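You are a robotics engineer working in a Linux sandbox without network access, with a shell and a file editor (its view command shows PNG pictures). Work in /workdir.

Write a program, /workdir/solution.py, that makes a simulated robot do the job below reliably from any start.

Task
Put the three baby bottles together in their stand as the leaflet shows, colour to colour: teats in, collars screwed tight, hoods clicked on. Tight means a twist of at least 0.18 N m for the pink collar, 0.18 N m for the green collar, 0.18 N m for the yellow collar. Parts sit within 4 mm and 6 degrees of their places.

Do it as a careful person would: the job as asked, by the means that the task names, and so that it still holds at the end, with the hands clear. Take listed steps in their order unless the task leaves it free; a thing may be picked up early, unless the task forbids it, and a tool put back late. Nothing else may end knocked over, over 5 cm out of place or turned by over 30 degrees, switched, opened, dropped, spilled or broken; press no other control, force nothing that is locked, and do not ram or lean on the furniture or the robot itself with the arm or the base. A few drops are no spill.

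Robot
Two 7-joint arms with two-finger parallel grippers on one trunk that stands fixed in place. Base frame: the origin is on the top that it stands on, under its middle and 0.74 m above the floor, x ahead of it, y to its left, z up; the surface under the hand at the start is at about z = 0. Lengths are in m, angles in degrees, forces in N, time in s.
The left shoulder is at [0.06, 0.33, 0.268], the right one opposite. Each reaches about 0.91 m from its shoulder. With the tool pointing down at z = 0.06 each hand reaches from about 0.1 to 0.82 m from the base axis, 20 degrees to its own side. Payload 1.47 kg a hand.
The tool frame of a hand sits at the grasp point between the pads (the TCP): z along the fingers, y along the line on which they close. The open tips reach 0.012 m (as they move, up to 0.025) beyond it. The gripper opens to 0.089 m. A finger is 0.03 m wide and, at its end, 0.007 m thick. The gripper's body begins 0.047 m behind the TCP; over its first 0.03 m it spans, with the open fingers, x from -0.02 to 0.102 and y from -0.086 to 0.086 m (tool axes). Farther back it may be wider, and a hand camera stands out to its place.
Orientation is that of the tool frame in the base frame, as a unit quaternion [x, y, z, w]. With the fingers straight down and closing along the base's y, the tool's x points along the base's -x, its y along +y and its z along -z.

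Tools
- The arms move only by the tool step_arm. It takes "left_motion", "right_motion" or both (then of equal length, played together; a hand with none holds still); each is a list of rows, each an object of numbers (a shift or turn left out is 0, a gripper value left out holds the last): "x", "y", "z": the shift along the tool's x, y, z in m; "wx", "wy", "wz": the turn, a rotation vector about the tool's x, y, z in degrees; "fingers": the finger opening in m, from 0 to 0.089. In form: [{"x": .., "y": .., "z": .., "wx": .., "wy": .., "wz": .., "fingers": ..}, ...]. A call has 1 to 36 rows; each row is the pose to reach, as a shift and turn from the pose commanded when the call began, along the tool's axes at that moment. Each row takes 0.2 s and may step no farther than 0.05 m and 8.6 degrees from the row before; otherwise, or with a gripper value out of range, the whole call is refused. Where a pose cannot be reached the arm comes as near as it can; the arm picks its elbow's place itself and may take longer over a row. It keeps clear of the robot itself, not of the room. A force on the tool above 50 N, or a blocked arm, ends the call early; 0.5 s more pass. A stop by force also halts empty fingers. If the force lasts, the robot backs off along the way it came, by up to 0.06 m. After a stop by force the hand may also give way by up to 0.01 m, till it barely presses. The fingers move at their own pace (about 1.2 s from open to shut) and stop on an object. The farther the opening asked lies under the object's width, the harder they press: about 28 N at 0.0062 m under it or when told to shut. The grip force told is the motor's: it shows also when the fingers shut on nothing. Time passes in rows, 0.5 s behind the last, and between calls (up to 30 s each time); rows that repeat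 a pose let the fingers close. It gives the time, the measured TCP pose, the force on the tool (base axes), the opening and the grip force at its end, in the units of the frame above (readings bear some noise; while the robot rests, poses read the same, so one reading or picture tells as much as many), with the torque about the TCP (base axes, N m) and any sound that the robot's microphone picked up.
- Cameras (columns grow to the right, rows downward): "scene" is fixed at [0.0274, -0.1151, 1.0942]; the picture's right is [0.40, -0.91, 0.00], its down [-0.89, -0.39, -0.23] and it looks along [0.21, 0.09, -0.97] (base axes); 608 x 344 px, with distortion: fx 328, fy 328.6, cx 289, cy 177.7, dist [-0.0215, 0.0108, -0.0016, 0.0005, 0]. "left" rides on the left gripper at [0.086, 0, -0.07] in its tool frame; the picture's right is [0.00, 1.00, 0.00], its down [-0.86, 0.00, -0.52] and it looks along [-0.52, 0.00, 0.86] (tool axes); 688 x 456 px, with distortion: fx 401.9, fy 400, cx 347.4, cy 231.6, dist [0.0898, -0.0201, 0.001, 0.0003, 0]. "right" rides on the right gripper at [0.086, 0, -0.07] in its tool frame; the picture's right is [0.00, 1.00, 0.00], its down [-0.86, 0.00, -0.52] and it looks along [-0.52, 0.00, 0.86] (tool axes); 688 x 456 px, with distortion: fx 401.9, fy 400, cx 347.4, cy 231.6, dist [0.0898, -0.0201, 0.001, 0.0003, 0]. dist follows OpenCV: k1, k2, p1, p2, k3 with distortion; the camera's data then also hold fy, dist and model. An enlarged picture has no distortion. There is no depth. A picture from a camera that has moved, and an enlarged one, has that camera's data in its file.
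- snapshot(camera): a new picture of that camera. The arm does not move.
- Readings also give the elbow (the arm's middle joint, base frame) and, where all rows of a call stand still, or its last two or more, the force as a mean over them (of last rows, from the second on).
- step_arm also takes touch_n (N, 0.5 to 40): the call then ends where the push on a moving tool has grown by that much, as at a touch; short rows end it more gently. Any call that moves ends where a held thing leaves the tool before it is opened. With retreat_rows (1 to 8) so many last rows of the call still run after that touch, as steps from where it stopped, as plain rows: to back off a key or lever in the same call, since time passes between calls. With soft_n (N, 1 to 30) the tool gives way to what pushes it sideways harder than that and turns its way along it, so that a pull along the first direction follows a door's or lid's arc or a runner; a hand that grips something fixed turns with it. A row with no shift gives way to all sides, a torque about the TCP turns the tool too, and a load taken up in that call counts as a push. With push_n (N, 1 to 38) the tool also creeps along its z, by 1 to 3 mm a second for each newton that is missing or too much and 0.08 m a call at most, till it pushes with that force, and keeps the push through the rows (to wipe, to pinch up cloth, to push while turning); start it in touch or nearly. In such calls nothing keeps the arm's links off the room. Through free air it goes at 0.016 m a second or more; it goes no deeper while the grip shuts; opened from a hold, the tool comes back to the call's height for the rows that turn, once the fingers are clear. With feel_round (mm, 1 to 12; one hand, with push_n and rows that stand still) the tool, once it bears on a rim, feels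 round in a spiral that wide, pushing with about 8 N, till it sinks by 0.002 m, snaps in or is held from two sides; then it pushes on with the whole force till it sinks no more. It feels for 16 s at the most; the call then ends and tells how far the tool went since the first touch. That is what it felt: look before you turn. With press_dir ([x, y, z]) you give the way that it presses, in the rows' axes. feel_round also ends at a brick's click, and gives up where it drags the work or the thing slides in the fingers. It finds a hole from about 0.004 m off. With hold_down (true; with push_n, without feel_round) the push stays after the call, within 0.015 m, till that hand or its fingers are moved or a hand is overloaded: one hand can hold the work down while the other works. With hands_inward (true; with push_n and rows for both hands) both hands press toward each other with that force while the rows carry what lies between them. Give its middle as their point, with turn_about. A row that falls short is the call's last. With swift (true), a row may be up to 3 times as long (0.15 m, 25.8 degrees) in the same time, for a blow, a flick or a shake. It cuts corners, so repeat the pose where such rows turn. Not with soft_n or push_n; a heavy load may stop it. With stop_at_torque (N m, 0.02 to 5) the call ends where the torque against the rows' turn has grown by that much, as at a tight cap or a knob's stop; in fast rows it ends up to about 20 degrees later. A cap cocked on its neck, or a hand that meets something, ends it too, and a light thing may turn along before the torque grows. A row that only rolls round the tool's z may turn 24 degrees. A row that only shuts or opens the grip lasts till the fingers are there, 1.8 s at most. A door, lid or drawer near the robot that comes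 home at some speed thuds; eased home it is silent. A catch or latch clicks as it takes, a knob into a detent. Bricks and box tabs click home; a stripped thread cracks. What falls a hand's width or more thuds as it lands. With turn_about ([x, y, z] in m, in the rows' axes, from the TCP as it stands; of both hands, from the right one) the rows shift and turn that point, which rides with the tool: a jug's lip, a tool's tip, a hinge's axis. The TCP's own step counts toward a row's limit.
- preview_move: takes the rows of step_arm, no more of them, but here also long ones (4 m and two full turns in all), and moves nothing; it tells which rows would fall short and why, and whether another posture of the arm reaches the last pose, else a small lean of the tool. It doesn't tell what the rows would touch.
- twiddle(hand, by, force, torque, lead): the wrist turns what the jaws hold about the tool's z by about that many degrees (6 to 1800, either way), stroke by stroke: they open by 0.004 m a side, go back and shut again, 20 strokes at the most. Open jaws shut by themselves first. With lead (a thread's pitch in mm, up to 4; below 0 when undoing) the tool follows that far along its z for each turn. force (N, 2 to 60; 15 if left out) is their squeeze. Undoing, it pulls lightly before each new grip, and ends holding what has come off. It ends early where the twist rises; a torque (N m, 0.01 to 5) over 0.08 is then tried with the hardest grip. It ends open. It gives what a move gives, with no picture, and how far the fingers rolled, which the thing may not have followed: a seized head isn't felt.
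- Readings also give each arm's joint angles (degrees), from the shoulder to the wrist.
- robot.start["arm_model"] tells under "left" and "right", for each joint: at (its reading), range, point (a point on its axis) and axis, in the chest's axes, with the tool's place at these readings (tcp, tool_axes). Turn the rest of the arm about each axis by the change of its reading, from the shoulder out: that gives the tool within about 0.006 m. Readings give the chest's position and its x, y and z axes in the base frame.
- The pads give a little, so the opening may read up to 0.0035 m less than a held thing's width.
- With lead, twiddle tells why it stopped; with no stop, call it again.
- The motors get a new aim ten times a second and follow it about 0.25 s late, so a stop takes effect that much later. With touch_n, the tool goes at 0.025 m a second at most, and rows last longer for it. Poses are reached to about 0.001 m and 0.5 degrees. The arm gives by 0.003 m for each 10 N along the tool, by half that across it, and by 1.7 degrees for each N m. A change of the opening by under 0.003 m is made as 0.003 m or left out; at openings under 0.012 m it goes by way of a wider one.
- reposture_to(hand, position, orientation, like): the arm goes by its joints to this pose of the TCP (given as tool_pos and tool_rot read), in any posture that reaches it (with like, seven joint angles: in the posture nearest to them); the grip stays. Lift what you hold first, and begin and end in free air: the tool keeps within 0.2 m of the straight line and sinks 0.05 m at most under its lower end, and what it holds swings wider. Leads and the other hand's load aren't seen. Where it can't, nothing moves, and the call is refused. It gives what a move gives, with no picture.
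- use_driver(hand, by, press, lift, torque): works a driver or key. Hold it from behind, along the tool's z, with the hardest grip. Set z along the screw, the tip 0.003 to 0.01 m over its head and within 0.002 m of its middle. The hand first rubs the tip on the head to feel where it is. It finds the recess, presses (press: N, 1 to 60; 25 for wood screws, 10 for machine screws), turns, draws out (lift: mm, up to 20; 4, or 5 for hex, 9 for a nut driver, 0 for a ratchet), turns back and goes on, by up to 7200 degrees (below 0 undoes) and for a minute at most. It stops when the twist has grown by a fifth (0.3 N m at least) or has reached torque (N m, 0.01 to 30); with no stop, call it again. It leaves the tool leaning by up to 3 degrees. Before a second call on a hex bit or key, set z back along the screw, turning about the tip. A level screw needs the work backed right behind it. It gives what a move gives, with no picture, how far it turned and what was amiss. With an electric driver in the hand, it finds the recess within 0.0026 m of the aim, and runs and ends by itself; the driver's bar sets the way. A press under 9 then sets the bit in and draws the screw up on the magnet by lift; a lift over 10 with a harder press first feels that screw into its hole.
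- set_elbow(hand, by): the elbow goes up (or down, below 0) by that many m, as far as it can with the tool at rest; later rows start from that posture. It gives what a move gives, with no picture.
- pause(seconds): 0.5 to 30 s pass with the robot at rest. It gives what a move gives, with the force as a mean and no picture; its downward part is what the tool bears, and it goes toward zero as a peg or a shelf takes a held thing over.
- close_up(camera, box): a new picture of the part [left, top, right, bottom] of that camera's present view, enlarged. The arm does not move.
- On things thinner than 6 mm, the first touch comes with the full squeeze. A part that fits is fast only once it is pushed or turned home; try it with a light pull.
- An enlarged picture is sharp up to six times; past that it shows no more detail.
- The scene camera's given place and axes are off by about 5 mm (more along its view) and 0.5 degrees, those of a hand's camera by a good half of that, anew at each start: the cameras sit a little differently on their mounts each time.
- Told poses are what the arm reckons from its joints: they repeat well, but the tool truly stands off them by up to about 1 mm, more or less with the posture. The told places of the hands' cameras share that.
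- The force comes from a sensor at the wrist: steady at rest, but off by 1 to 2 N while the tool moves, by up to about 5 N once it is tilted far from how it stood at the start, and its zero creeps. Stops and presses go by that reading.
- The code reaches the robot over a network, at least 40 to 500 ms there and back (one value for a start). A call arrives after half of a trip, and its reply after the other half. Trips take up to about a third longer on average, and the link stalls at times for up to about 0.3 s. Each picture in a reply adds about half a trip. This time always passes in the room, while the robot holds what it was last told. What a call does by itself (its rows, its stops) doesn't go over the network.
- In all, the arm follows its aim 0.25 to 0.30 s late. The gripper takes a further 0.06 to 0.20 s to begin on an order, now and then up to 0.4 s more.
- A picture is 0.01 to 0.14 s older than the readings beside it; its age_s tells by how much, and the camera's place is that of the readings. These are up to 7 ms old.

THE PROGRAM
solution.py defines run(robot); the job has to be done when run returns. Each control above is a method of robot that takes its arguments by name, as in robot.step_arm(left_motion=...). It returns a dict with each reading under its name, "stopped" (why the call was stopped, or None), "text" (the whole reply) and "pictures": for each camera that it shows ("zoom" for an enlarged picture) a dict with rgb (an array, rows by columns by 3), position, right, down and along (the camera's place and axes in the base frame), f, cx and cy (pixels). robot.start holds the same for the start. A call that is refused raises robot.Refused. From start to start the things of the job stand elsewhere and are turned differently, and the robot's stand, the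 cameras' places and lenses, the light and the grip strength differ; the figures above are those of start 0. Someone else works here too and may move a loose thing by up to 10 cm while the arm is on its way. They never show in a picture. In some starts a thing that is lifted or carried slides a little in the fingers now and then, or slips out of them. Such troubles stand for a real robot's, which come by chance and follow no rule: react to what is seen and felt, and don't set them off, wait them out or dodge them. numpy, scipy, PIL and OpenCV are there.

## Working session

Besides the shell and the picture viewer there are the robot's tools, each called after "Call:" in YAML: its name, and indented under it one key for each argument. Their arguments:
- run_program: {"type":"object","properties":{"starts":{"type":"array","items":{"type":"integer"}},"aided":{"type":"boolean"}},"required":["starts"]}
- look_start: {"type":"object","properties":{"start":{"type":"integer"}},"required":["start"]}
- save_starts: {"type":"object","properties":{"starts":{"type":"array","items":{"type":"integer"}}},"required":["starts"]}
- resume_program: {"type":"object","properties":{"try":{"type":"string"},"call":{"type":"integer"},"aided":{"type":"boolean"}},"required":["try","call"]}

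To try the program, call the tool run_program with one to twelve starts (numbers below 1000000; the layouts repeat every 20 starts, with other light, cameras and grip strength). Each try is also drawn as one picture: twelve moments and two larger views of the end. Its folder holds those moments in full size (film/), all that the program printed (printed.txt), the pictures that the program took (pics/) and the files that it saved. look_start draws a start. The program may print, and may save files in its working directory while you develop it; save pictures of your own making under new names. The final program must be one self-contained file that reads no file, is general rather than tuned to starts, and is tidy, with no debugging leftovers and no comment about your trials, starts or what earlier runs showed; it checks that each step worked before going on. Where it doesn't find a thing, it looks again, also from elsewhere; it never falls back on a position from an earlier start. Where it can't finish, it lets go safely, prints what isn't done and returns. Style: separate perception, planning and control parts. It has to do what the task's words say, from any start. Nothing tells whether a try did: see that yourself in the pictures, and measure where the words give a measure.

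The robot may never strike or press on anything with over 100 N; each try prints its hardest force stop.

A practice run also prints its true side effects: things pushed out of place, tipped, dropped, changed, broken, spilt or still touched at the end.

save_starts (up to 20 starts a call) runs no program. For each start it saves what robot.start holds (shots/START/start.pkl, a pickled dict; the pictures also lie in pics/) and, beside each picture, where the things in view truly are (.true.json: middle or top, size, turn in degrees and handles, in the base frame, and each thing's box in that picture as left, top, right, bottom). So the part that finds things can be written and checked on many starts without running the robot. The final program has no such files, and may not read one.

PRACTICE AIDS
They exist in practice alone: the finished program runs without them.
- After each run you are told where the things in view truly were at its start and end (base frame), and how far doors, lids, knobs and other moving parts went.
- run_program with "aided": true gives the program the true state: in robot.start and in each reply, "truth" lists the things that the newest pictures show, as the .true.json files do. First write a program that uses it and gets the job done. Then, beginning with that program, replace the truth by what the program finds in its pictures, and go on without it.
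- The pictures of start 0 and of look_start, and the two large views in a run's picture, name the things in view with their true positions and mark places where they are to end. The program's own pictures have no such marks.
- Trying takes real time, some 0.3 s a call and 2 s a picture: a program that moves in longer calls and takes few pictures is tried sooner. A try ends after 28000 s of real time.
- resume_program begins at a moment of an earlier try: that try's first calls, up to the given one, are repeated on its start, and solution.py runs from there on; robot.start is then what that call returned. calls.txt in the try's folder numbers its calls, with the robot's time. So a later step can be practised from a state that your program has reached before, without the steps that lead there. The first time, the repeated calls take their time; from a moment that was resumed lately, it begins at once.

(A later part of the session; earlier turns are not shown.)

```bash
cd /workdir; ls; wc -l src/*; cat build.sh; cat src/00_head.py src/20_kinematics.py src/30_world.py
```

```text
__pycache__
build.sh
dev_tail.py
dev_truth_eyes.py
devlib.py
mk.sh
pics
runs
shots
solution.py
src
start0
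t2.py
t_plan.py
tmp
tools_ortho.py
tools_view.py
   11 src/00_head.py
  165 src/20_kinematics.py
   96 src/30_world.py
  372 src/50_planning.py
  212 src/60_control.py
  240 src/70_task.py
 1096 total
#!/bin/bash
# build.sh truth|dev|final
cd /workdir
case $1 in
 truth) cat src/00*.py src/20*.py src/30*.py dev_truth_eyes.py src/50*.py src/60*.py src/70*.py dev_tail.py > solution.py;;
 dev) cat src/*.py dev_tail.py > solution.py;;
 final) cat src/*.py > solution.py;;
esac
python3 -m py_compile solution.py
"""Puts three baby bottles together in their stand: bottles, teats, collars, hoods."""

import functools
import itertools
import math
from dataclasses import dataclass, field

import cv2
import numpy as np
from scipy.spatial.transform import Rotation

# ----------------------------------------------------------------------------
# Geometry and kinematics
# ----------------------------------------------------------------------------

UP = np.array([0.0, 0.0, 1.0])


def unit(v):
    return v / np.maximum(np.linalg.norm(v, axis=-1, keepdims=True), 1e-12)


def wrap(degrees):
    return (degrees + 180.0) % 360.0 - 180.0


def heading(degrees):
    return np.array([math.cos(math.radians(degrees)), math.sin(math.radians(degrees)), 0.0])


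def bearing(v):
    return math.degrees(math.atan2(v[1], v[0]))


def at_height(p, z):
    return np.array([p[0], p[1], z])


def flat_distance(a, b):
    return math.hypot(a[0] - b[0], a[1] - b[1])


def turns(axis, radians):
    """Rotation matrices about one axis, one for each angle."""
    k = np.array([[0, -axis[2], axis[1]], [axis[2], 0, -axis[0]], [-axis[1], axis[0], 0]])
    a = np.asarray(radians, float)[..., None, None]
    return np.eye(3) + np.sin(a) * k + (1 - np.cos(a)) * (k @ k)


def rotation(vector):
    return Rotation.from_rotvec(vector).as_matrix()


def rotation_vector(matrix):
    return Rotation.from_matrix(matrix).as_rotvec()


def frame_at(position, axes=np.eye(3)):
    frame = np.eye(4)
    frame[:3, :3], frame[:3, 3] = axes, position
    return frame


def axes_along(z):
    """Some right-handed axes whose third is `z`."""
    x = unit(np.cross((0.0, 1.0, 0.0) if abs(z[1]) < 0.9 else (1.0, 0.0, 0.0), z))
    return np.stack([x, np.cross(z, x), z], 1)


def tool_axes(yaw, tilt=0.0):
    """Fingers down, camera looking toward `yaw`; `tilt` swings the fingers that way too."""
    return turns(UP, math.radians(yaw)) @ turns((0, 1, 0), math.radians(180.0 - tilt))


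def yaw_of(axes):
    return bearing(axes[:, 1]) - 90.0


def tip_reach(opening):
    """How far the finger tips reach beyond the TCP; they move on an arc."""
    return math.sqrt(0.055 ** 2 - (opening / 2 - 0.009) ** 2) - 0.030


class Kinematics:
    """One arm: ball shoulder, elbow, and a wrist whose last axis is set off to one side."""

    def __init__(self, model, chest):
        self.low, self.high = np.array(model["range"], float).T
        self.points = np.array(model["point"], float) + chest
        self.axes = unit(np.array(model["axis"], float))
        self.tool = np.eye(4)
        self.tool[:3, :3] = Rotation.from_matrix(np.array(model["tool_axes"]).T).as_matrix()
        self.tool[:3, 3] = np.array(model["tcp"]) + chest
        straight = self.links(-np.array(model["at"]))[0]
        self.points = np.einsum("jab,jb->ja", straight[:7, :3, :3], self.points) + straight[:7, :3, 3]
        self.axes = np.einsum("jab,jb->ja", straight[:7, :3, :3], self.axes)
        self.tool = straight[7]
        self.shoulder, self.elbow, self.wrist = self.points[1], self.points[3], self.points[5]

    def links(self, joints):
        """For each posture, the motions of the seven links from the straight arm, then the tool's frame."""
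        angles = np.radians(np.atleast_2d(joints))
        frames = np.empty((len(angles), 8, 4, 4))
        frame, step = np.eye(4), np.tile(np.eye(4), (len(angles), 1, 1))
        for j in range(7):
            step[:, :3, :3] = turns(self.axes[j], angles[:, j])
            step[:, :3, 3] = self.points[j] - step[:, :3, :3] @ self.points[j]
            frame = frames[:, j] = frame @ step
        frames[:, 7] = frame @ self.tool
        return frames

    def pose(self, joints):
        frame = self.links(joints)[0, 7]
        return frame[:3, 3], frame[:3, :3]

    def solve(self, position, axes, step=3.0):
        """All postures for a tool pose; the last joint is sampled, starting where the arm lies in one plane."""
        in_plane = (bearing(position - self.shoulder) + 180.0 - yaw_of(axes)) * np.sign(self.axes[6, 2])
        q7 = np.radians(wrap(in_plane + np.arange(0.0, 360.0, step)))
        last = axes @ self.tool[:3, :3].T
        link6 = last @ turns(self.axes[6], -q7)
        wrist = position + last @ (self.points[6] - self.tool[:3, 3]) + link6 @ (self.wrist - self.points[6])
        span = wrist - self.shoulder
        upper, fore = self.elbow - self.shoulder, self.wrist - self.elbow
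        a, b = upper @ fore, upper @ np.cross(self.axes[3], fore)
        cosine = ((span ** 2).sum(1) - upper @ upper - fore @ fore) / 2 / math.hypot(a, b)
        q4 = math.atan2(b, a) + np.arccos(np.clip(cosine, -1, 1))
        bend = turns(self.axes[3], q4)
        line0, line = unit(upper + bend @ fore), unit(span)
        forearm0 = bend @ self.axes[4]
        along = (forearm0 * line0).sum(1, keepdims=True)
        across0 = forearm0 - along * line0
        axis6 = link6 @ self.axes[5]
        lean = (axis6 * line).sum(1, keepdims=True)
        e1 = unit(axis6 - lean * line)
        swivel = -along * lean / np.maximum(np.linalg.norm(across0, axis=1, keepdims=True)
                                            * np.sqrt(np.maximum(1 - lean ** 2, 0)), 1e-9)
        valid = (np.abs(cosine) < 1) & (np.abs(swivel[:, 0]) < 1)
        frame0 = np.stack([line0, unit(across0), np.cross(line0, unit(across0))], 2)
        signs = np.sign(self.axes[[0, 2, 4], 2])
        found = []
        for side in (1, -1):
            across = swivel * e1 + side * np.sqrt(np.maximum(1 - swivel ** 2, 0)) * np.cross(line, e1)
            link3 = np.stack([line, across, np.cross(line, across)], 2) @ frame0.transpose(0, 2, 1)
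            rest = (link3 @ bend).transpose(0, 2, 1) @ link6
            q5 = np.arctan2(-rest[:, 0, 1], rest[:, 1, 1]) * signs[2]
            q6 = np.arctan2(-rest[:, 2, 0], rest[:, 2, 2])
            for flip in (1, -1):
                q1 = np.arctan2(flip * link3[:, 1, 2], flip * link3[:, 0, 2]) * signs[0]
                q2 = flip * np.arccos(np.clip(link3[:, 2, 2], -1, 1))
                q3 = np.arctan2(flip * link3[:, 2, 1], -flip * link3[:, 2, 0]) * signs[1]
                found.append(np.degrees(np.stack([q1, q2, q3, q4, q5, q6, q7], 1))[valid])
        found = np.concatenate(found)
        return found[self.room(found) > 1.0]

    def room(self, joints):
        """Degrees left to the nearest joint limit."""
        return np.minimum(joints - self.low, self.high - joints).min(-1)

    def follow(self, joints, position, axes):
        """The posture for a nearby tool pose with the least joint motion, or None."""
        joints = np.array(joints, float)
        for _ in range(12):
            frames = self.links(joints)[0]
            tcp = frames[7, :3, 3]
            error = np.r_[position - tcp, 0.3 * rotation_vector(axes @ frames[7, :3, :3].T)]
            if np.linalg.norm(error) < 3e-4:
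                return joints if self.room(joints) > 0.5 else None
            joint_axes = np.einsum("jab,jb->ja", frames[:7, :3, :3], self.axes)
            points = np.einsum("jab,jb->ja", frames[:7, :3, :3], self.points) + frames[:7, :3, 3]
            jacobian = np.r_[np.cross(joint_axes, tcp - points).T, 0.3 * joint_axes.T]
            change = np.degrees(jacobian.T @ np.linalg.solve(jacobian @ jacobian.T + 1e-5 * np.eye(6), error))
            joints += change * min(1.0, 20.0 / np.abs(change).max())
        return None



# ----------------------------------------------------------------------------
# The things of the job
# ----------------------------------------------------------------------------

COLOURS = ("pink", "green", "yellow")
ORDER = ("bottle", "teat", "collar", "hood")


@dataclass(frozen=True)
class Shape:
    """A turned part. Heights count from its foot, but `seat` and `entry` from the table."""
    pieces: tuple          # convex pieces, each a row of (radius, height)
    width: float = 0.0     # between the pads
    grip: float = 0.0      # how low the pads reach
    squeeze: float = 0.0   # the opening asked for to hold it
    seat: float = 0.0      # its foot when it has been set in its place
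    entry: float = 0.0     # its foot when it first meets what is there

    @property
    def radius(self):
        return max(r for piece in self.pieces for r, _ in piece)

    @property
    def height(self):
        return max(h for piece in self.pieces for _, h in piece)


SHAPES = {
    "bottle": Shape((((0.026, 0.0), (0.026, 0.083), (0.017, 0.099)), ((0.016, 0.099), (0.016, 0.112))),
                    width=0.051, grip=0.057, seat=0.008, entry=0.040),
    "teat": Shape((((0.017, 0.004), (0.017, 0.0065)), ((0.013, 0.0), (0.013, 0.012), (0.0055, 0.025)),
                   ((0.0055, 0.025), (0.0055, 0.034), (0.003, 0.038))),
                  width=0.022, grip=0.008, squeeze=0.017, seat=0.116, entry=0.120),
    "collar": Shape((((0.025, 0.0), (0.025, 0.0095)), ((0.021, 0.0095), (0.021, 0.017))),
                    width=0.050, grip=0.002, seat=0.113, entry=0.154),
    "hood": Shape((((0.024, 0.0), (0.024, 0.030), (0.020, 0.040), (0.012, 0.045)),),
                  width=0.049, grip=0.012, seat=0.120, entry=0.154),
    "cup": Shape((((0.032, 0.006), (0.032, 0.040)),)),
}
CUP_SPACING = 0.090
PLATE = np.array([0.270, 0.084, 0.006])
LEAFLET = np.array([0.420, 0.193, 0.265])
THREAD_PITCH = 0.003
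SCREWED_DOWN = 0.1085
TWIST_NEEDED = 0.18


@dataclass(eq=False)
class Part:
    kind: str
    colour: str
    foot: np.ndarray
    axis: np.ndarray = field(default_factory=UP.copy)

    @property
    def shape(self):
        return SHAPES[self.kind]

    @property
    def middle(self):
        return self.foot + self.axis * self.shape.height / 2

    @property
    def upright(self):
        return self.axis[2] > 0.95

    def moved(self, frame):
        return Part(self.kind, self.colour, frame[:3, :3] @ self.foot + frame[:3, 3], frame[:3, :3] @ self.axis)

    def __str__(self):
        return "teat" if self.kind == "teat" else f"{self.colour} {self.kind}"


@dataclass
class World:
    """What is known of the table."""
    cups: dict = field(default_factory=dict)
    stacks: dict = field(default_factory=lambda: {colour: [] for colour in COLOURS})
    loose: list = field(default_factory=list)
    leaflet: np.ndarray = None    # a frame in the middle of its front foot, x pointing behind it

    def parts(self):
        return [*self.cups.values(), *itertools.chain(*self.stacks.values()), *self.loose]

    def stand(self):
        """A frame in the middle of the stand, x along its row of cups."""
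        feet = np.array([cup.foot for cup in self.cups.values()])
        row = max((a - b for a in feet for b in feet), key=np.linalg.norm)
        return frame_at(feet.mean(0), turns(UP, math.radians(bearing(row))))

    def seat(self, kind, colour):
        """Where the foot of that part belongs."""
        below = self.stacks[colour][-1] if self.stacks[colour] else self.cups[colour]
        return at_height(below.foot, SHAPES[kind].seat)
```

```bash
cd /workdir; cat src/50_planning.py
```

```text
# ----------------------------------------------------------------------------
# Planning
# ----------------------------------------------------------------------------

SIDES = ("left", "right")
HOVER = 0.09
TIGHT_MARGIN = 0.003
EASY_MARGIN = 0.015


@dataclass
class Solid:
    """A box, or a cylinder about its z, with edges rounded off by `skin`."""
    frame: np.ndarray
    half: tuple
    skin: float = 0.0
    cylinder: bool = False

    @staticmethod
    def box(x, y, z):
        low, high = np.array([x, y, z]).T
        return Solid(frame_at((low + high) / 2), np.abs(high - low) / 2)

    @staticmethod
    def rod(a, b, radius):
        a, b = np.array(a, float), np.array(b, float)
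        return Solid(frame_at((a + b) / 2, axes_along(unit(b - a))), (0, 0, np.linalg.norm(b - a) / 2), radius)

    @staticmethod
    def around(part):
        solids = []
        for piece in part.shape.pieces:
            radii, heights = np.array(piece).T
            middle = part.foot + part.axis * (heights.max() + heights.min()) / 2
            half = (radii.max(), radii.max(), np.ptp(heights) / 2)
            solids.append(Solid(frame_at(middle, axes_along(part.axis)), half, cylinder=True))
        return solids

    def moved(self, frame):
        return Solid(frame @ self.frame, self.half, self.skin, self.cylinder)

    def distance(self, points):
        local = np.abs((points - self.frame[:3, 3]) @ self.frame[:3, :3])
        if self.cylinder:
            local[..., 0], local[..., 1] = np.hypot(local[..., 0], local[..., 1]), 0.0
        outside = local - self.half
        return np.linalg.norm(np.maximum(outside, 0), axis=-1) + np.minimum(outside.max(-1), 0) - self.skin

    def balls(self):
        """Rows of (x, y, z, radius) that stand for this solid when it moves."""
        if self.cylinder:
            r, _, h = self.half
            points = np.array([r * heading(a) + z * UP for a in range(0, 360, 30) for z in (-h, 0, h)])
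        else:
            spacing = max(0.016, self.skin / 2)
            grid = [np.linspace(-h, h, math.ceil(2 * h / spacing) + 1) for h in self.half]
            points = np.array(list(itertools.product(*grid)))
            points = points[(np.abs(points) >= np.array(self.half) - 1e-9).sum(1) >= 2]
        return np.c_[points @ self.frame[:3, :3].T + self.frame[:3, 3], np.full(len(points), self.skin)]


def hand_solids(opening):
    """Fingers, gripper, camera and last link, in the tool frame."""
    tip, pad = tip_reach(opening), opening / 2
    solids = [Solid.box((-0.020, 0.020), (-0.052, 0.052), (-0.077, -0.047)),
              Solid.box((-0.038, 0.038), (-0.050, 0.050), (-0.150, -0.077)),
              Solid.box((-0.058, -0.038), (-0.020, 0.020), (-0.117, -0.080)),
              Solid.box((0.075, 0.105), (-0.013, 0.013), (-0.098, -0.064)),
              Solid.rod((0.085, 0, -0.088), (0.033, 0, -0.122), 0.008),
              Solid.rod((0, -0.01, -0.170), (0, 0.02, -0.170), 0.038),
              Solid.rod((0, 0, -0.170), (0, 0, -0.255), 0.043)]
    for s in (1, -1):
        solids += [Solid.box((-0.015, 0.015), (s * pad, s * (pad + 0.007)), (tip - 0.012, tip)),
                   Solid.box((-0.015, 0.015), (s * pad, s * (pad + 0.013)), (tip - 0.070, tip - 0.012)),
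                   Solid.box((-0.012, 0.012), (s * 0.05, s * (0.054 + 0.38 * opening)), (-0.090, -0.047))]
    return solids


@functools.lru_cache(maxsize=None)
def hand_balls(opening):
    return np.concatenate([solid.balls() for solid in hand_solids(opening)])


def link_solids(arm):
    """Pairs of (link, solid on the straight arm) from the shoulder to the wrist."""
    y = np.array([0.0, 1.0, 0.0])
    return [(0, Solid.rod(arm.shoulder - 0.05 * y, arm.shoulder + 0.05 * y, 0.055)),
            (2, Solid.rod(arm.shoulder + 0.05 * UP, arm.points[2], 0.070)),
            (3, Solid.rod(arm.elbow - 0.055 * y, arm.elbow + 0.055 * y, 0.055)),
            (3, Solid.rod(at_height(arm.wrist, arm.elbow[2] + 0.05), arm.wrist - 0.08 * UP, 0.062)),
            (4, Solid.rod(arm.wrist - 0.045 * y, arm.wrist + 0.045 * y, 0.048)),
            (5, Solid.rod(arm.wrist, at_height(arm.points[6], arm.wrist[2]), 0.046))]


def carry(balls, frames):
    """The balls as moved by each of the frames."""
    points = np.einsum("nab,pb->npa", frames[:, :3, :3], balls[:, :3]) + frames[:, None, :3, 3]
    return np.concatenate([points, np.broadcast_to(balls[:, 3:], (*points.shape[:2], 1))], 2)


def clearance(balls, solids):
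    """For each set of balls, the least gap to the solids; gaps over 6 cm are not told apart."""
    gaps = np.minimum((balls[..., 2] - balls[..., 3]).min(1) + EASY_MARGIN, 0.06)
    reach = balls[..., 3].max() + 0.06
    low, high = balls[..., :3].min((0, 1)) - reach, balls[..., :3].max((0, 1)) + reach
    for solid in solids:
        extent = np.abs(solid.frame[:3, :3]) @ solid.half + solid.skin
        if np.all(solid.frame[:3, 3] + extent > low) and np.all(solid.frame[:3, 3] - extent < high):
            gaps = np.minimum(gaps, (solid.distance(balls[..., :3]) - balls[..., 3]).min(1))
    return gaps


@dataclass
class Visit:
    """A tool pose that an arm reaches by coming straight down from the posture `above`."""
    side: str
    pose: np.ndarray
    above: np.ndarray
    joints: np.ndarray
    cost: float


class Planner:
    """Chooses arms, tool poses, postures and routes that keep clear of all that is known."""

    def __init__(self, start, world):
        self.world = world
        chest = np.array(start["chest position"])
        self.arms = {side: Kinematics(start["arm_model"][side], chest) for side in SIDES}
        self.link_balls = {side: [(link, solid.balls()) for link, solid in link_solids(arm) if link >= 3]
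                           for side, arm in self.arms.items()}
        self.homes = {side: self.upright_posture(side, 30.0, 0.30, 0.38) for side in SIDES}

    def upright_posture(self, side, outward, radius, height, tilt=0.0):
        """A plain posture, given by the hand's place around the arm's own base."""
        azimuth = outward if side == "left" else -outward
        position = at_height(self.arms[side].shoulder + radius * heading(azimuth), height)
        return self.postures(side, frame_at(position, tool_axes(azimuth + 180.0, tilt)))[0][0]

    def postures(self, side, pose):
        """The postures for a tool pose and how strained each is, the easiest first."""
        arm = self.arms[side]
        found = arm.solve(pose[:3, 3], pose[:3, :3], 2.0)
        near_limit = np.maximum(14.0 - np.minimum(found - arm.low, arm.high - found), 0.0) / 10.0
        strain = (np.abs(found[:, 2]) / 90 + np.abs(found[:, 4]) / 180 + (found[:, 6] / 250) ** 2
                  + (found[:, 0] / 130) ** 4 + (near_limit ** 2).sum(1))
        order = np.argsort(strain)
        return found[order], strain[order]

    def arm_solids(self, side, joints, opening):
        frames = self.arms[side].links(joints)[0]
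        return ([solid.moved(frames[link]) for link, solid in link_solids(self.arms[side])]
                + [solid.moved(frames[7]) for solid in hand_solids(opening)])

    def obstacles(self, side, other_joints=None, other_opening=0.089, without=()):
        """All that this arm must keep clear of; the other arm is at home unless told."""
        other = opposite(side)
        solids = self.arm_solids(other, self.homes[other] if other_joints is None else other_joints, other_opening)
        solids += [Solid.rod((0, 0, 0), (0, 0, 0.07), 0.055), Solid.box((-0.1, 0.07), (-0.03, 0.03), (0.0, 0.13)),
                   Solid.rod((0, 0, 0.1), (-0.1, 0, 1.0), 0.045)]
        for arm in self.arms.values():
            solids += [Solid.rod(at_height(arm.shoulder, 0.0), arm.shoulder, 0.052),
                       Solid(frame_at(at_height(arm.shoulder, 0.0)), (0.064, 0.064, 0.014), cylinder=True)]
        parts = self.world.parts()
        for part in parts:
            if part not in without:
                solids += Solid.around(part)
        if self.world.cups:
            solids.append(Solid(self.world.stand(), PLATE * (0.5, 0.5, 1.0)))
        if self.world.leaflet is not None:
            width, depth, height = LEAFLET
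            slope = frame_at((0, 0, 0), turns((0, 1, 0), math.atan2(depth, height)))
            board = Solid.box((-0.005, 0.1), (-width / 2 - 0.01, width / 2 + 0.01), (0, math.hypot(depth, height)))
            solids.append(board.moved(self.world.leaflet @ slope))
        for s in (1, -1):
            wall = max([0.48] + [s * part.foot[1] for part in parts]) + 0.17
            solids.append(Solid.box((-1, 2), (s * wall, s * 2.0), (0, 2)))
        return solids

    @staticmethod
    def tool_balls(opening, held):
        balls = hand_balls(round(opening, 3))
        return np.concatenate([balls] + [solid.balls() for solid in Solid.around(held)]) if held else balls

    def gaps(self, side, joints, opening, held, solids):
        frames = self.arms[side].links(joints)
        gaps = clearance(carry(self.tool_balls(opening, held), frames[:, 7]), solids)
        links = np.concatenate([carry(balls, frames[:, link]) for link, balls in self.link_balls[side]], 1)
        return np.minimum(gaps, clearance(links, solids))

    @staticmethod
    def crowding(gap):
        return (np.maximum(0.025 - gap, 0.0) / 0.015) ** 2

    def visit(self, side, poses, costs, opening, solids, rise=HOVER):
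        """The best of these tool poses that the arm reaches from above, or None."""
        arm, poses = self.arms[side], np.array(poses)
        heights = np.linspace(0.0, rise, 4)
        balls = self.tool_balls(opening, None)
        gaps = np.min([clearance(carry(balls, frame_at(h * UP) @ poses), solids) for h in heights[:3]], 0)
        costs = np.array(costs) + self.crowding(gaps)
        best = None
        for k in np.argsort(costs):
            if gaps[k] < TIGHT_MARGIN or (best and costs[k] >= best.cost):
                continue
            found, strain = self.postures(side, poses[k])
            for joints, effort in list(zip(found, strain))[:16:3]:
                if best and costs[k] + effort >= best.cost:
                    break
                path = [joints]
                for h in heights[1:]:
                    if path[-1] is not None:
                        path.append(arm.follow(path[-1], poses[k][:3, 3] + h * UP, poses[k][:3, :3]))
                if path[-1] is None:
                    continue
                gap = self.gaps(side, np.array(path), opening, None, solids).min()
                cost = costs[k] + effort + self.crowding(gap) - self.crowding(gaps[k])
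                if gap >= TIGHT_MARGIN and (not best or cost < best.cost):
                    best = Visit(side, poses[k], path[-1], joints, cost)
        return best

    def grasp(self, side, part, tilt):
        """How to take an upright part, the fingers leaning by `tilt`."""
        shape = part.shape
        pad = np.array([0.009 * np.sign(tilt), 0.0, tip_reach(shape.width)])
        touched = part.foot + (shape.grip + 0.006 * abs(math.sin(math.radians(tilt)))) * UP
        poses = [frame_at(touched - axes @ pad, axes) for axes in (tool_axes(y, tilt) for y in range(0, 360, 10))]
        return self.visit(side, poses, np.zeros(len(poses)), jaws_for(part), self.obstacles(side, without=[part]))

    def placing(self, side, held, foot, without=()):
        """How to stand the held part (given in the tool frame) with its foot there."""
        poses = [upright_pose(held, foot, yaw) for yaw in range(0, 360, 10)]
        return self.visit(side, poses, np.zeros(len(poses)), jaws_for(held), self.obstacles(side, without=without))

    def transfer(self, part, foot, without=()):
        """The best grasp from which the same arm can stand the part with its foot there, or None."""
        best, least = None, math.inf
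        for tilt in (0, -12, 12, -24, 24, -36, 36):
            for side in SIDES:
                cost = abs(tilt) / 8.0
                grasp = self.grasp(side, part, tilt) if cost < least else None
                if grasp and cost + grasp.cost < least:
                    place = self.placing(side, part.moved(np.linalg.inv(grasp.pose)), foot, [part, *without])
                    if place and cost + grasp.cost + place.cost < least:
                        best, least = grasp, cost + grasp.cost + place.cost
        return best

    def screwing(self, colour):
        """One hand around the bottle and one on its collar: both visits and the stroke, or None."""
        stack = self.world.stacks[colour]
        axis = at_height(stack[0].foot, 0.0)
        options = []
        for side in SIDES:
            solids = self.obstacles(side, without=stack)
            for slope, first in itertools.product((10, 16, 22), range(0, 360, 30)):
                turned = [tool_axes(yaw, slope - 90.0) for yaw in range(first, first + 30, 10)]
                poses = [frame_at(axis + 0.077 * UP - 0.011 * axes[:, 2], axes) for axes in turned]
                holder = self.visit(side, poses, [slope / 20.0] * len(poses), HOLDER_OPENING, solids, rise=0.11)
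                if holder:
                    options.append(holder)
        best, least = None, math.inf
        for holder in sorted(options, key=lambda option: option.cost):
            if holder.cost >= least:
                break
            turner, stroke = self.turning(holder, stack)
            if turner and holder.cost + turner.cost + 60.0 / stroke < least:
                best, least = (holder, turner, stroke), holder.cost + turner.cost + 60.0 / stroke
        return best

    def turning(self, holder, stack):
        """Where the free hand begins its strokes on the collar and how many degrees they span."""
        side, collar = opposite(holder.side), stack[-1]
        opening = collar.shape.width + 0.010
        solids = self.obstacles(side, holder.joints, SHAPES["bottle"].width, without=stack)
        position = at_height(collar.foot, SCREWED_DOWN + collar.shape.grip + tip_reach(collar.shape.width))
        best = (None, 0)
        for lead in (50, 40, 30, 20, 10):
            yaw = yaw_of(holder.pose[:3, :3]) + lead
            visit = self.visit(side, [frame_at(position, tool_axes(yaw))], [0.0], opening, solids)
            joints, stroke = visit and visit.joints, 0
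            while visit and stroke < lead + 50:
                joints = self.arms[side].follow(joints, position, tool_axes(yaw - stroke - 10))
                if (joints is None or self.arms[side].room(joints) < 3.0
                        or self.gaps(side, joints, opening, None, solids)[0] < TIGHT_MARGIN):
                    break
                stroke += 10
            if stroke >= max(20, best[1] + 1):
                best = (visit, stroke)
        return best

    def in_the_way(self, colour):
        """A loose part that, once gone, leaves room to screw that collar, or None."""
        loose, cup = self.world.loose, self.world.cups[colour]
        near = sorted((p for p in loose if flat_distance(p.foot, cup.foot) < 0.25),
                      key=lambda p: flat_distance(p.foot, cup.foot))
        for gone in [[part] for part in near] + [near[:k] for k in range(2, len(near) + 1)]:
            self.world.loose = [part for part in loose if part not in gone]
            plan = self.screwing(colour)
            self.world.loose = loose
            if plan:
                return gone[0]
        return None

    def free_spots(self, part, near):
        """Roomy places on the table, among the other things but away from the stand, the nearest first."""
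        feet = np.array([other.foot for other in self.world.parts()] + [part.foot])
        low, high = np.minimum(feet.min(0), (0.25, -0.3, 0)), np.maximum(feet.max(0), (0.45, 0.3, 0))
        spots = np.array([(x, y, 0.0) for x in np.arange(max(low[0], 0.15), high[0], 0.025)
                          for y in np.arange(low[1], high[1], 0.025)])
        solids = self.obstacles("left", without=[part])
        room = np.min([solid.distance(spots + 0.02 * UP) for solid in solids], 0)
        from_cups = np.min([np.linalg.norm(spots - cup.foot, axis=1) for cup in self.world.cups.values()], 0)
        cost = (np.linalg.norm(spots - at_height(near, 0.0), axis=1)
                + 5.0 * np.maximum(0.09 - room, 0.0) + 3.0 * np.maximum(0.22 - from_cups, 0.0))
        return [spots[k] for k in np.argsort(cost) if room[k] > 0.05][:40:3]

    def raised(self, side, joints, rise):
        position, axes = self.arms[side].pose(joints)
        for h in np.linspace(0.0, rise, 4)[1:]:
            if joints is not None:
                joints = self.arms[side].follow(joints, position + h * UP, axes)
        return joints

    def route(self, side, start, goal, opening, held, solids):
        """Postures to pass through, each joined to the next by plain joint motion, or None."""
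        def ends(joints):
            lifted = (self.raised(side, joints, rise) for rise in (0.05, 0.11, 0.18))
            return [[]] + [[posture] for posture in lifted if posture is not None]

        known = {}

        def gap(a, b):
            key = (a.tobytes(), b.tobytes())
            if key not in known:
                steps = np.linspace(a, b, 2 + int(np.abs(b - a).max() / 3.0))
                known[key] = self.gaps(side, steps, opening, held, solids).min()
            return known[key]

        detours = [[]] + [[self.upright_posture(side, outward, radius, 0.42)]
                          for outward in (-45, 0) for radius in (0.28, 0.42)]
        routes = [[start, *up, *detour, *down, goal]
                  for detour in detours for up in ends(start) for down in ends(goal)]
        routes.sort(key=lambda route: np.abs(np.diff(route, axis=0)).max(1).sum() + 15.0 * len(route))
        limit = min(gap(start, start), gap(goal, goal)) - 0.002
        for margin in (0.035, EASY_MARGIN, TIGHT_MARGIN):
            for route in routes:
                legs = list(zip(route, route[1:]))
                near_ends = [0, len(legs) - 1] if len(legs) > 2 else range(len(legs))
                if all(gap(*leg) >= (min(margin, limit) if k in near_ends else margin) for k, leg in enumerate(legs)):
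                    return route[1:]
        return None


HOLDER_OPENING = 0.068


def opposite(side):
    return "right" if side == "left" else "left"


def jaws_for(part):
    """The opening with which the fingers come to a part and leave it."""
    return round(2 * part.shape.radius + 0.014, 3)


def upright_pose(held, foot, yaw):
    """The tool pose that stands the held part upright with its foot there."""
    axes = tool_axes(yaw, math.degrees(math.atan2(-held.axis[0], -held.axis[2])))
    axes = rotation(np.cross(axes @ held.axis, UP)) @ axes
    return frame_at(foot - axes @ held.foot, axes)
```

```bash
cd /workdir; cat src/60_control.py src/70_task.py
```

```text
# ----------------------------------------------------------------------------
# Control
# ----------------------------------------------------------------------------

ROW_KEYS = ("x", "y", "z", "wx", "wy", "wz")
GIVE = 0.0002    # m by which an arm yields sideways for each newton


class Mishap(Exception):
    """A step did not go as planned."""


class Body:
    """The robot and its latest readings."""

    def __init__(self, robot):
        self.robot = robot
        self.reading = robot.start
        self.heard = []

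    def call(self, control, **arguments):
        try:
            self.reading = getattr(self.robot, control)(**arguments)
        except self.robot.Refused as refusal:
            raise Mishap(f"{control} was refused ({refusal})") from refusal
        if self.reading.get("heard"):
            self.heard.append(str(self.reading["heard"]))
        return self.reading


class Arm:
    """One arm with its gripper, camera and wrist sensor."""

    def __init__(self, body, side):
        self.body, self.side = body, side
        self.aim = self.pose
        self.held = None    # the part between the fingers, in the tool frame

    def read(self, name):
        return np.array(self.body.reading[f"{self.side}_{name}"], float)

    @property
    def pose(self):
        return frame_at(self.read("tool_pos"), Rotation.from_quat(self.read("tool_rot")).as_matrix())

    @property
    def joints(self):
        return self.read("joint angles")

    @property
    def opening(self):
        return float(self.read("opening"))

    @property
    def force(self):
        return self.read("mean force" if f"{self.side}_mean force" in self.body.reading else "contact_force")

    def rest(self):
        self.body.call("pause", seconds=0.5)

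    def picture(self):
        return self.body.robot.snapshot(camera=self.side)["pictures"][self.side]

    def play(self, rows, target, **options):
        """Runs the rows; tells whether they ran to their end."""
        reply = self.body.call("step_arm", **{f"{self.side}_motion": rows}, **options)
        fell_short = any("out of reach" in key for key in reply)
        self.aim = self.pose if reply["stopped"] or fell_short else target
        return not reply["stopped"] and not fell_short

    def move(self, target, pace=0.03, turn_pace=8.0, rest=0, **options):
        """Goes straight to a tool pose; tells whether it got there."""
        change = np.linalg.inv(self.aim) @ target
        shift, turn = change[:3, 3], np.degrees(rotation_vector(change[:3, :3]))
        count = max(1, math.ceil(np.linalg.norm(shift) / pace), math.ceil(np.linalg.norm(turn) / turn_pace))
        count = min(count, 36 - rest)
        rows = [dict(zip(ROW_KEYS, (np.r_[shift, turn] * min(k / count, 1.0)).tolist()))
                for k in range(1, count + rest + 1)]
        return self.play(rows, target, **options)

    def shift(self, vector, **options):
        return self.move(frame_at(vector) @ self.aim, **options)

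    def roll(self, degrees, sink=0.0, **options):
        """Turns about the tool's own axis; positive is the way that tightens."""
        return self.move(self.aim @ frame_at(sink * UP, turns(UP, math.radians(degrees))), **options)

    def settle_at(self, target, **options):
        """Goes to a tool pose and takes out what the readings show to be left over."""
        if not self.move(target, rest=1, **options):
            return False
        error = target[:3, 3] - self.pose[:3, 3]
        return not 0.0005 < np.linalg.norm(error) < 0.004 or self.shift(error, rest=1)

    def fingers(self, opening):
        self.play([{"fingers": float(opening)}], self.aim)

    def reposture(self, joints, position, axes):
        reply = self.body.call("reposture_to", hand=self.side, position=position.tolist(), like=joints.tolist(),
                               orientation=Rotation.from_matrix(axes).as_quat().tolist())
        arrived = not reply["stopped"] and np.linalg.norm(self.pose[:3, 3] - position) < 0.005
        self.aim = frame_at(position, axes) if arrived else self.pose
        return arrived

    def grips(self, part):
        return abs(self.opening - part.shape.width) < 0.006 and self.read("finger_force") > 3.0

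    def check_grip(self):
        if self.held and not self.grips(self.held):
            part, self.held = self.held, None
            raise Mishap(f"the {part} slipped out of the fingers")

    def lower_onto(self, target, height, press=3.0):
        """Lowers the tool till it bears on something or is at that height; tells the force on it."""
        self.rest()
        free = self.force
        for _ in range(5):
            goal = target.copy()
            goal[:3, 3] = at_height(self.aim[:3, 3], height)
            arrived = self.move(goal, pace=0.003, touch_n=press)
            self.check_grip()
            if arrived:
                break
            self.shift(-0.0008 * UP, rest=3)
            if (self.force - free)[2] > 1.0:
                break
        return self.force - free

    def insert(self, target, depth_tolerance):
        """Feels the held part into its place; tells whether it got down there."""
        height = target[2, 3]
        hops = [0.0015 * heading(a) for a in (0, 180, 90, 270)] + [0.003 * heading(a) for a in range(0, 360, 60)]
        for hop in hops:
            force = self.lower_onto(target, height - 0.003)
            if self.pose[2, 3] < height + depth_tolerance:
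                return True
            pushed_aside = np.linalg.norm(force[:2]) > max(0.6, 0.45 * force[2])
            if pushed_aside:
                spot = self.pose[:3, 3] + 0.001 * unit(at_height(force, 0.0))
            else:
                spot = target[:3, 3] + hop
            self.move(frame_at(at_height(self.aim[:3, 3], self.pose[2, 3] + 0.002), target[:3, :3]))
            self.move(frame_at(at_height(spot, self.aim[2, 3]), target[:3, :3]))
        return False

    def press_home(self, limit):
        """Pushes straight down, harder and harder, till a click is heard; tells whether it was."""
        start, spot, self.body.heard = self.aim, self.pose[:3, 3], []
        for _ in range(24):
            if self.body.heard or self.force[2] > limit or self.pose[2, 3] < spot[2] - 0.008:
                break
            aside = at_height(spot - self.pose[:3, 3] + GIVE * self.force, 0.0)
            self.shift(aside - 0.0015 * UP, rest=2)
        clicked = any("snap" in sound or "click" in sound for sound in self.body.heard)
        self.move(frame_at(at_height(start[:3, 3], self.pose[2, 3]), start[:3, :3]))
        return clicked


class Screwing:
    """One hand turns a collar stroke by stroke while the other holds its bottle."""

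    def __init__(self, turner, holder, stroke, collar):
        self.turner, self.holder, self.stroke, self.collar = turner, holder, stroke, collar
        self.start = turner.aim
        self.zero = self.turner.read("ft_torque")[2]
        self.turned = 0.0

    @property
    def used(self):
        return wrap(yaw_of(self.start[:3, :3]) - yaw_of(self.turner.pose[:3, :3]))

    @property
    def twist(self):
        return self.turner.read("ft_torque")[2] - self.zero

    def regrip(self):
        if self.turner.opening < self.collar.shape.width + 0.005:
            self.turner.fingers(self.collar.shape.width + 0.010)
            self.turner.move(self.start, turn_pace=8.0)
        self.turner.fingers(0.0)
        if not self.turner.grips(self.collar):
            raise Mishap(f"the {self.collar} is not between the fingers")

    def turn(self, degrees, **options):
        before = self.used
        finished = self.turner.roll(degrees, sink=THREAD_PITCH * degrees / 360.0, **options)
        self.turned += self.used - before
        return finished

    def run_down(self):
        """Turns till the collar begins to resist."""
        while self.turned < 1200.0:
            self.regrip()
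            self.turner.shift(-0.001 * UP)
            while self.used < self.stroke - 5.0:
                if not self.turn(self.stroke - self.used, turn_pace=6.0, stop_at_torque=0.15):
                    return
        raise Mishap(f"the {self.collar} turns without getting tight")

    def tighten(self):
        """Goes on in small steps till the twist stays well over what is needed; tells the twist."""
        recent = []
        for _ in range(120):
            if self.used > self.stroke - 2.0:
                self.regrip()
            self.turn(0.7 if recent and recent[-1] > 1.5 * TWIST_NEEDED else 1.5)
            recent = recent[-2:] + [self.twist]
            if len(recent) == 3 and min(recent) > 1.5 * TWIST_NEEDED:
                return float(np.mean(recent))
        raise Mishap(f"the {self.collar} does not get tight")


# ----------------------------------------------------------------------------
# The job
# ----------------------------------------------------------------------------

SURVEY = ((-50, 0.30, 0.38, 0), (-42, 0.47, 0.40, -25), (0, 0.40, 0.40, -25), (35, 0.28, 0.38, 0))


class Job:
    def __init__(self, robot):
        self.body = Body(robot)
        self.world = World()
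        self.planner = Planner(robot.start, self.world)
        self.arms = {side: Arm(self.body, side) for side in SIDES}
        self.eyes = Eyes(self.world)

    def obstacles(self, arm, without=()):
        other = self.arms[opposite(arm.side)]
        return self.planner.obstacles(arm.side, other.joints, other.opening, without)

    def travel(self, arm, goal, without=()):
        route = self.planner.route(arm.side, arm.joints, goal, arm.opening, arm.held, self.obstacles(arm, without))
        if route is None:
            raise Mishap(f"the {arm.side} arm finds no clear way")
        for waypoint in route:
            start = arm.joints
            legs = math.ceil(np.abs(waypoint - start)[:6].max() / 70.0)
            for joints in np.linspace(start, waypoint, legs + 1)[1:]:
                arrived = arm.reposture(joints, *self.planner.arms[arm.side].pose(joints))
                arm.check_grip()
                if not arrived:
                    raise Mishap(f"the {arm.side} arm was stopped on its way")

    def park(self, side):
        arm, home = self.arms[side], self.planner.homes[side]
        if np.abs(arm.joints - home).max() > 10.0:
            self.travel(arm, home)

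    def survey(self):
        views = []
        for side in sorted(SIDES, key=lambda side: -abs(self.arms[side].pose[1, 3])):
            self.arms[side].shift(max(0.0, 0.38 - self.arms[side].pose[2, 3]) * UP)
            self.park(side)
        for side in SIDES:
            for place in SURVEY:
                self.travel(self.arms[side], self.planner.upright_posture(side, *place))
                views.append(self.eyes.view(self.arms[side]))
            self.park(side)
        self.eyes.survey(views)

    def calibrate(self, side):
        arm = self.arms[side]
        self.park(opposite(side))
        shoulder = self.planner.arms[side].shoulder
        way = self.world.stand()[:3, 3] - at_height(shoulder, 0.0)
        outward = bearing(way) * (1 if side == "left" else -1)
        joints = self.planner.upright_posture(side, outward, np.clip(np.linalg.norm(way), 0.27, 0.55), 0.21)
        views = []
        for roll in (-115, 0, 115):
            joints[6] = roll
            self.travel(arm, joints)
            views.append(self.eyes.view(arm))
        self.eyes.calibrate(side, views)

    def pick(self, part, foot, without):
        for _ in range(4):
            grasp = self.planner.transfer(part, foot, without)
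            if grasp is None:
                raise Mishap(f"no hand can bring the {part} to its place")
            arm = self.arms[grasp.side]
            self.park(opposite(arm.side))
            arm.fingers(jaws_for(part))
            self.travel(arm, grasp.above)
            expected = part.foot.copy()
            if not self.eyes.locate(self.eyes.view(arm), part):
                raise Mishap(f"the {part} is not where it was")
            if flat_distance(expected, part.foot) < 0.006:
                break
        else:
            raise Mishap(f"the {part} does not stay in its place")
        pose = frame_at(part.foot - expected) @ grasp.pose
        arm.settle_at(frame_at((part.shape.height - part.shape.grip + 0.008) * UP) @ pose)
        if not arm.shift((pose[2, 3] - arm.pose[2, 3]) * UP, pace=0.005, touch_n=5.0):
            arm.shift(HOVER * UP)
            raise Mishap(f"the fingers met something on the way to the {part}")
        arm.fingers(part.shape.squeeze)
        if not arm.grips(part):
            arm.fingers(jaws_for(part))
            arm.shift(HOVER * UP)
            raise Mishap(f"the fingers did not close on the {part}")
        arm.held = part.moved(np.linalg.inv(arm.pose))
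        arm.held.foot[1] = 0.0
        self.world.loose.remove(part)
        arm.shift(HOVER * UP)
        arm.check_grip()
        return arm

    def let_go(self, arm):
        part, arm.held = arm.held.moved(arm.pose), None
        arm.fingers(jaws_for(part))
        arm.shift(HOVER * UP)
        return part

    def place(self, arm, colour):
        kind, shape = arm.held.kind, arm.held.shape
        stack = self.world.stacks[colour]
        visit = self.planner.placing(arm.side, arm.held, self.world.seat(kind, colour), stack)
        if visit is None:
            raise Mishap(f"the {arm.held} cannot be brought to its place")
        self.travel(arm, visit.above)
        view = self.eyes.view(arm)
        self.eyes.locate_held(view, arm.held)
        self.eyes.locate_stack(view, colour)
        target = upright_pose(arm.held, self.world.seat(kind, colour), yaw_of(visit.pose[:3, :3]))
        arm.settle_at(frame_at((shape.entry - shape.seat + 0.008) * UP) @ target)
        arm.check_grip()
        if not arm.insert(target, 0.002):
            raise Mishap(f"the {arm.held} does not go into its place")
        clicked = kind == "hood" and arm.press_home(22.0)
        part = self.let_go(arm)
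        part.foot, part.axis = self.world.seat(kind, colour), UP.copy()
        stack.append(part)
        self.eyes.locate_stack(self.eyes.view(arm), colour)
        if kind == "hood" and not clicked:
            self.click(arm, part)

    def click(self, arm, hood):
        arm.fingers(0.0)
        top = at_height(hood.foot, hood.shape.seat + hood.shape.height + tip_reach(0.0))
        target = frame_at(top, tool_axes(yaw_of(arm.aim[:3, :3])))
        arm.settle_at(frame_at(0.012 * UP) @ target)
        arm.lower_onto(target, top[2] - 0.004)
        clicked = arm.press_home(33.0)
        arm.shift(0.05 * UP)
        if not clicked:
            raise Mishap(f"the {hood} does not click on")

    def set_aside(self, part, spots):
        for spot in spots:
            if self.planner.transfer(part, spot):
                break
        else:
            raise Mishap(f"there is no place to put the {part}")
        arm = self.pick(part, spot, ())
        visit = self.planner.placing(arm.side, arm.held, spot)
        self.travel(arm, visit.above)
        self.eyes.locate_held(self.eyes.view(arm), arm.held)
        target = upright_pose(arm.held, spot, yaw_of(visit.pose[:3, :3]))
        arm.move(frame_at(0.012 * UP) @ target)
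        arm.lower_onto(target, target[2, 3] - 0.004)
        part = self.let_go(arm)
        part.foot[2] = 0.0
        self.world.loose.append(part)

    def screw(self, colour):
        stack = self.world.stacks[colour]
        bottle, collar = stack[0], stack[-1]
        plan = self.planner.screwing(colour)
        for _ in range(3):
            if plan is None:
                part = self.planner.in_the_way(colour)
                if part is None:
                    break
                self.set_aside(part, self.planner.free_spots(part, part.foot))
                plan = self.planner.screwing(colour)
        if plan is None:
            raise Mishap(f"the hands find no room to tighten the {collar}")
        hold, turn, stroke = plan
        holder, turner = self.arms[hold.side], self.arms[turn.side]
        self.park(turner.side)
        holder.fingers(HOLDER_OPENING)
        self.travel(holder, hold.above)
        holder.settle_at(frame_at(0.09 * UP) @ hold.pose)
        if not holder.shift((hold.pose[2, 3] - holder.pose[2, 3]) * UP, pace=0.005, touch_n=6.0):
            raise Mishap(f"the holding hand met something beside the {bottle}")
        holder.fingers(0.0)
        if not holder.grips(bottle):
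            raise Mishap(f"the fingers did not close on the {bottle}")
        turner.fingers(collar.shape.width + 0.010)
        self.travel(turner, turn.above)
        self.eyes.locate_stack(self.eyes.view(turner), colour)
        pose = frame_at(at_height(collar.foot, turn.pose[2, 3]), turn.pose[:3, :3])
        turner.settle_at(frame_at(0.03 * UP) @ pose)
        if not turner.shift((pose[2, 3] - turner.pose[2, 3]) * UP, pace=0.005, touch_n=6.0):
            raise Mishap(f"the turning hand met something beside the {collar}")
        screwing = Screwing(turner, holder, stroke, collar)
        screwing.run_down()
        first = screwing.turned
        twist = screwing.tighten()
        print(f"The {collar} is tight: {twist:.2f} N m after {screwing.turned:.0f} degrees ({first:.0f}).")
        collar.foot[2] = SCREWED_DOWN
        turner.fingers(collar.shape.width + 0.010)
        turner.move(screwing.start)
        turner.shift(HOVER * UP)
        self.park(turner.side)
        holder.fingers(HOLDER_OPENING)
        holder.shift(0.11 * UP)

    def fit(self, kind, colour):
        seat = self.world.seat(kind, colour)
        parts = [p for p in self.world.loose if p.kind == kind and p.colour in (colour, "beige")]
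        if not parts:
            raise Mishap(f"no {colour} {kind} is to be seen")
        arm = self.pick(min(parts, key=lambda part: flat_distance(part.foot, seat)), seat, self.world.stacks[colour])
        self.place(arm, colour)
        if kind == "collar":
            self.screw(colour)

    def recover(self):
        for arm in self.arms.values():
            if arm.held:
                raise Mishap("still holding")
            arm.fingers(0.089)
        self.world.loose.clear()
        self.survey()

    def run(self):
        self.survey()
        for side in SIDES:
            self.calibrate(side)
        for kind in ORDER:
            for colour in COLOURS:
                for attempt in range(4):
                    try:
                        self.fit(kind, colour)
                        break
                    except Mishap as mishap:
                        print(f"Trouble: {mishap}.")
                        if attempt == 3 or len(self.world.stacks[colour]) > ORDER.index(kind):
                            raise
                        self.recover()
        for side in SIDES:
            self.park(side)


def run(robot):
    try:
        Job(robot).run()
    except Mishap as mishap:
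        print(f"Not done: {mishap}.")
```

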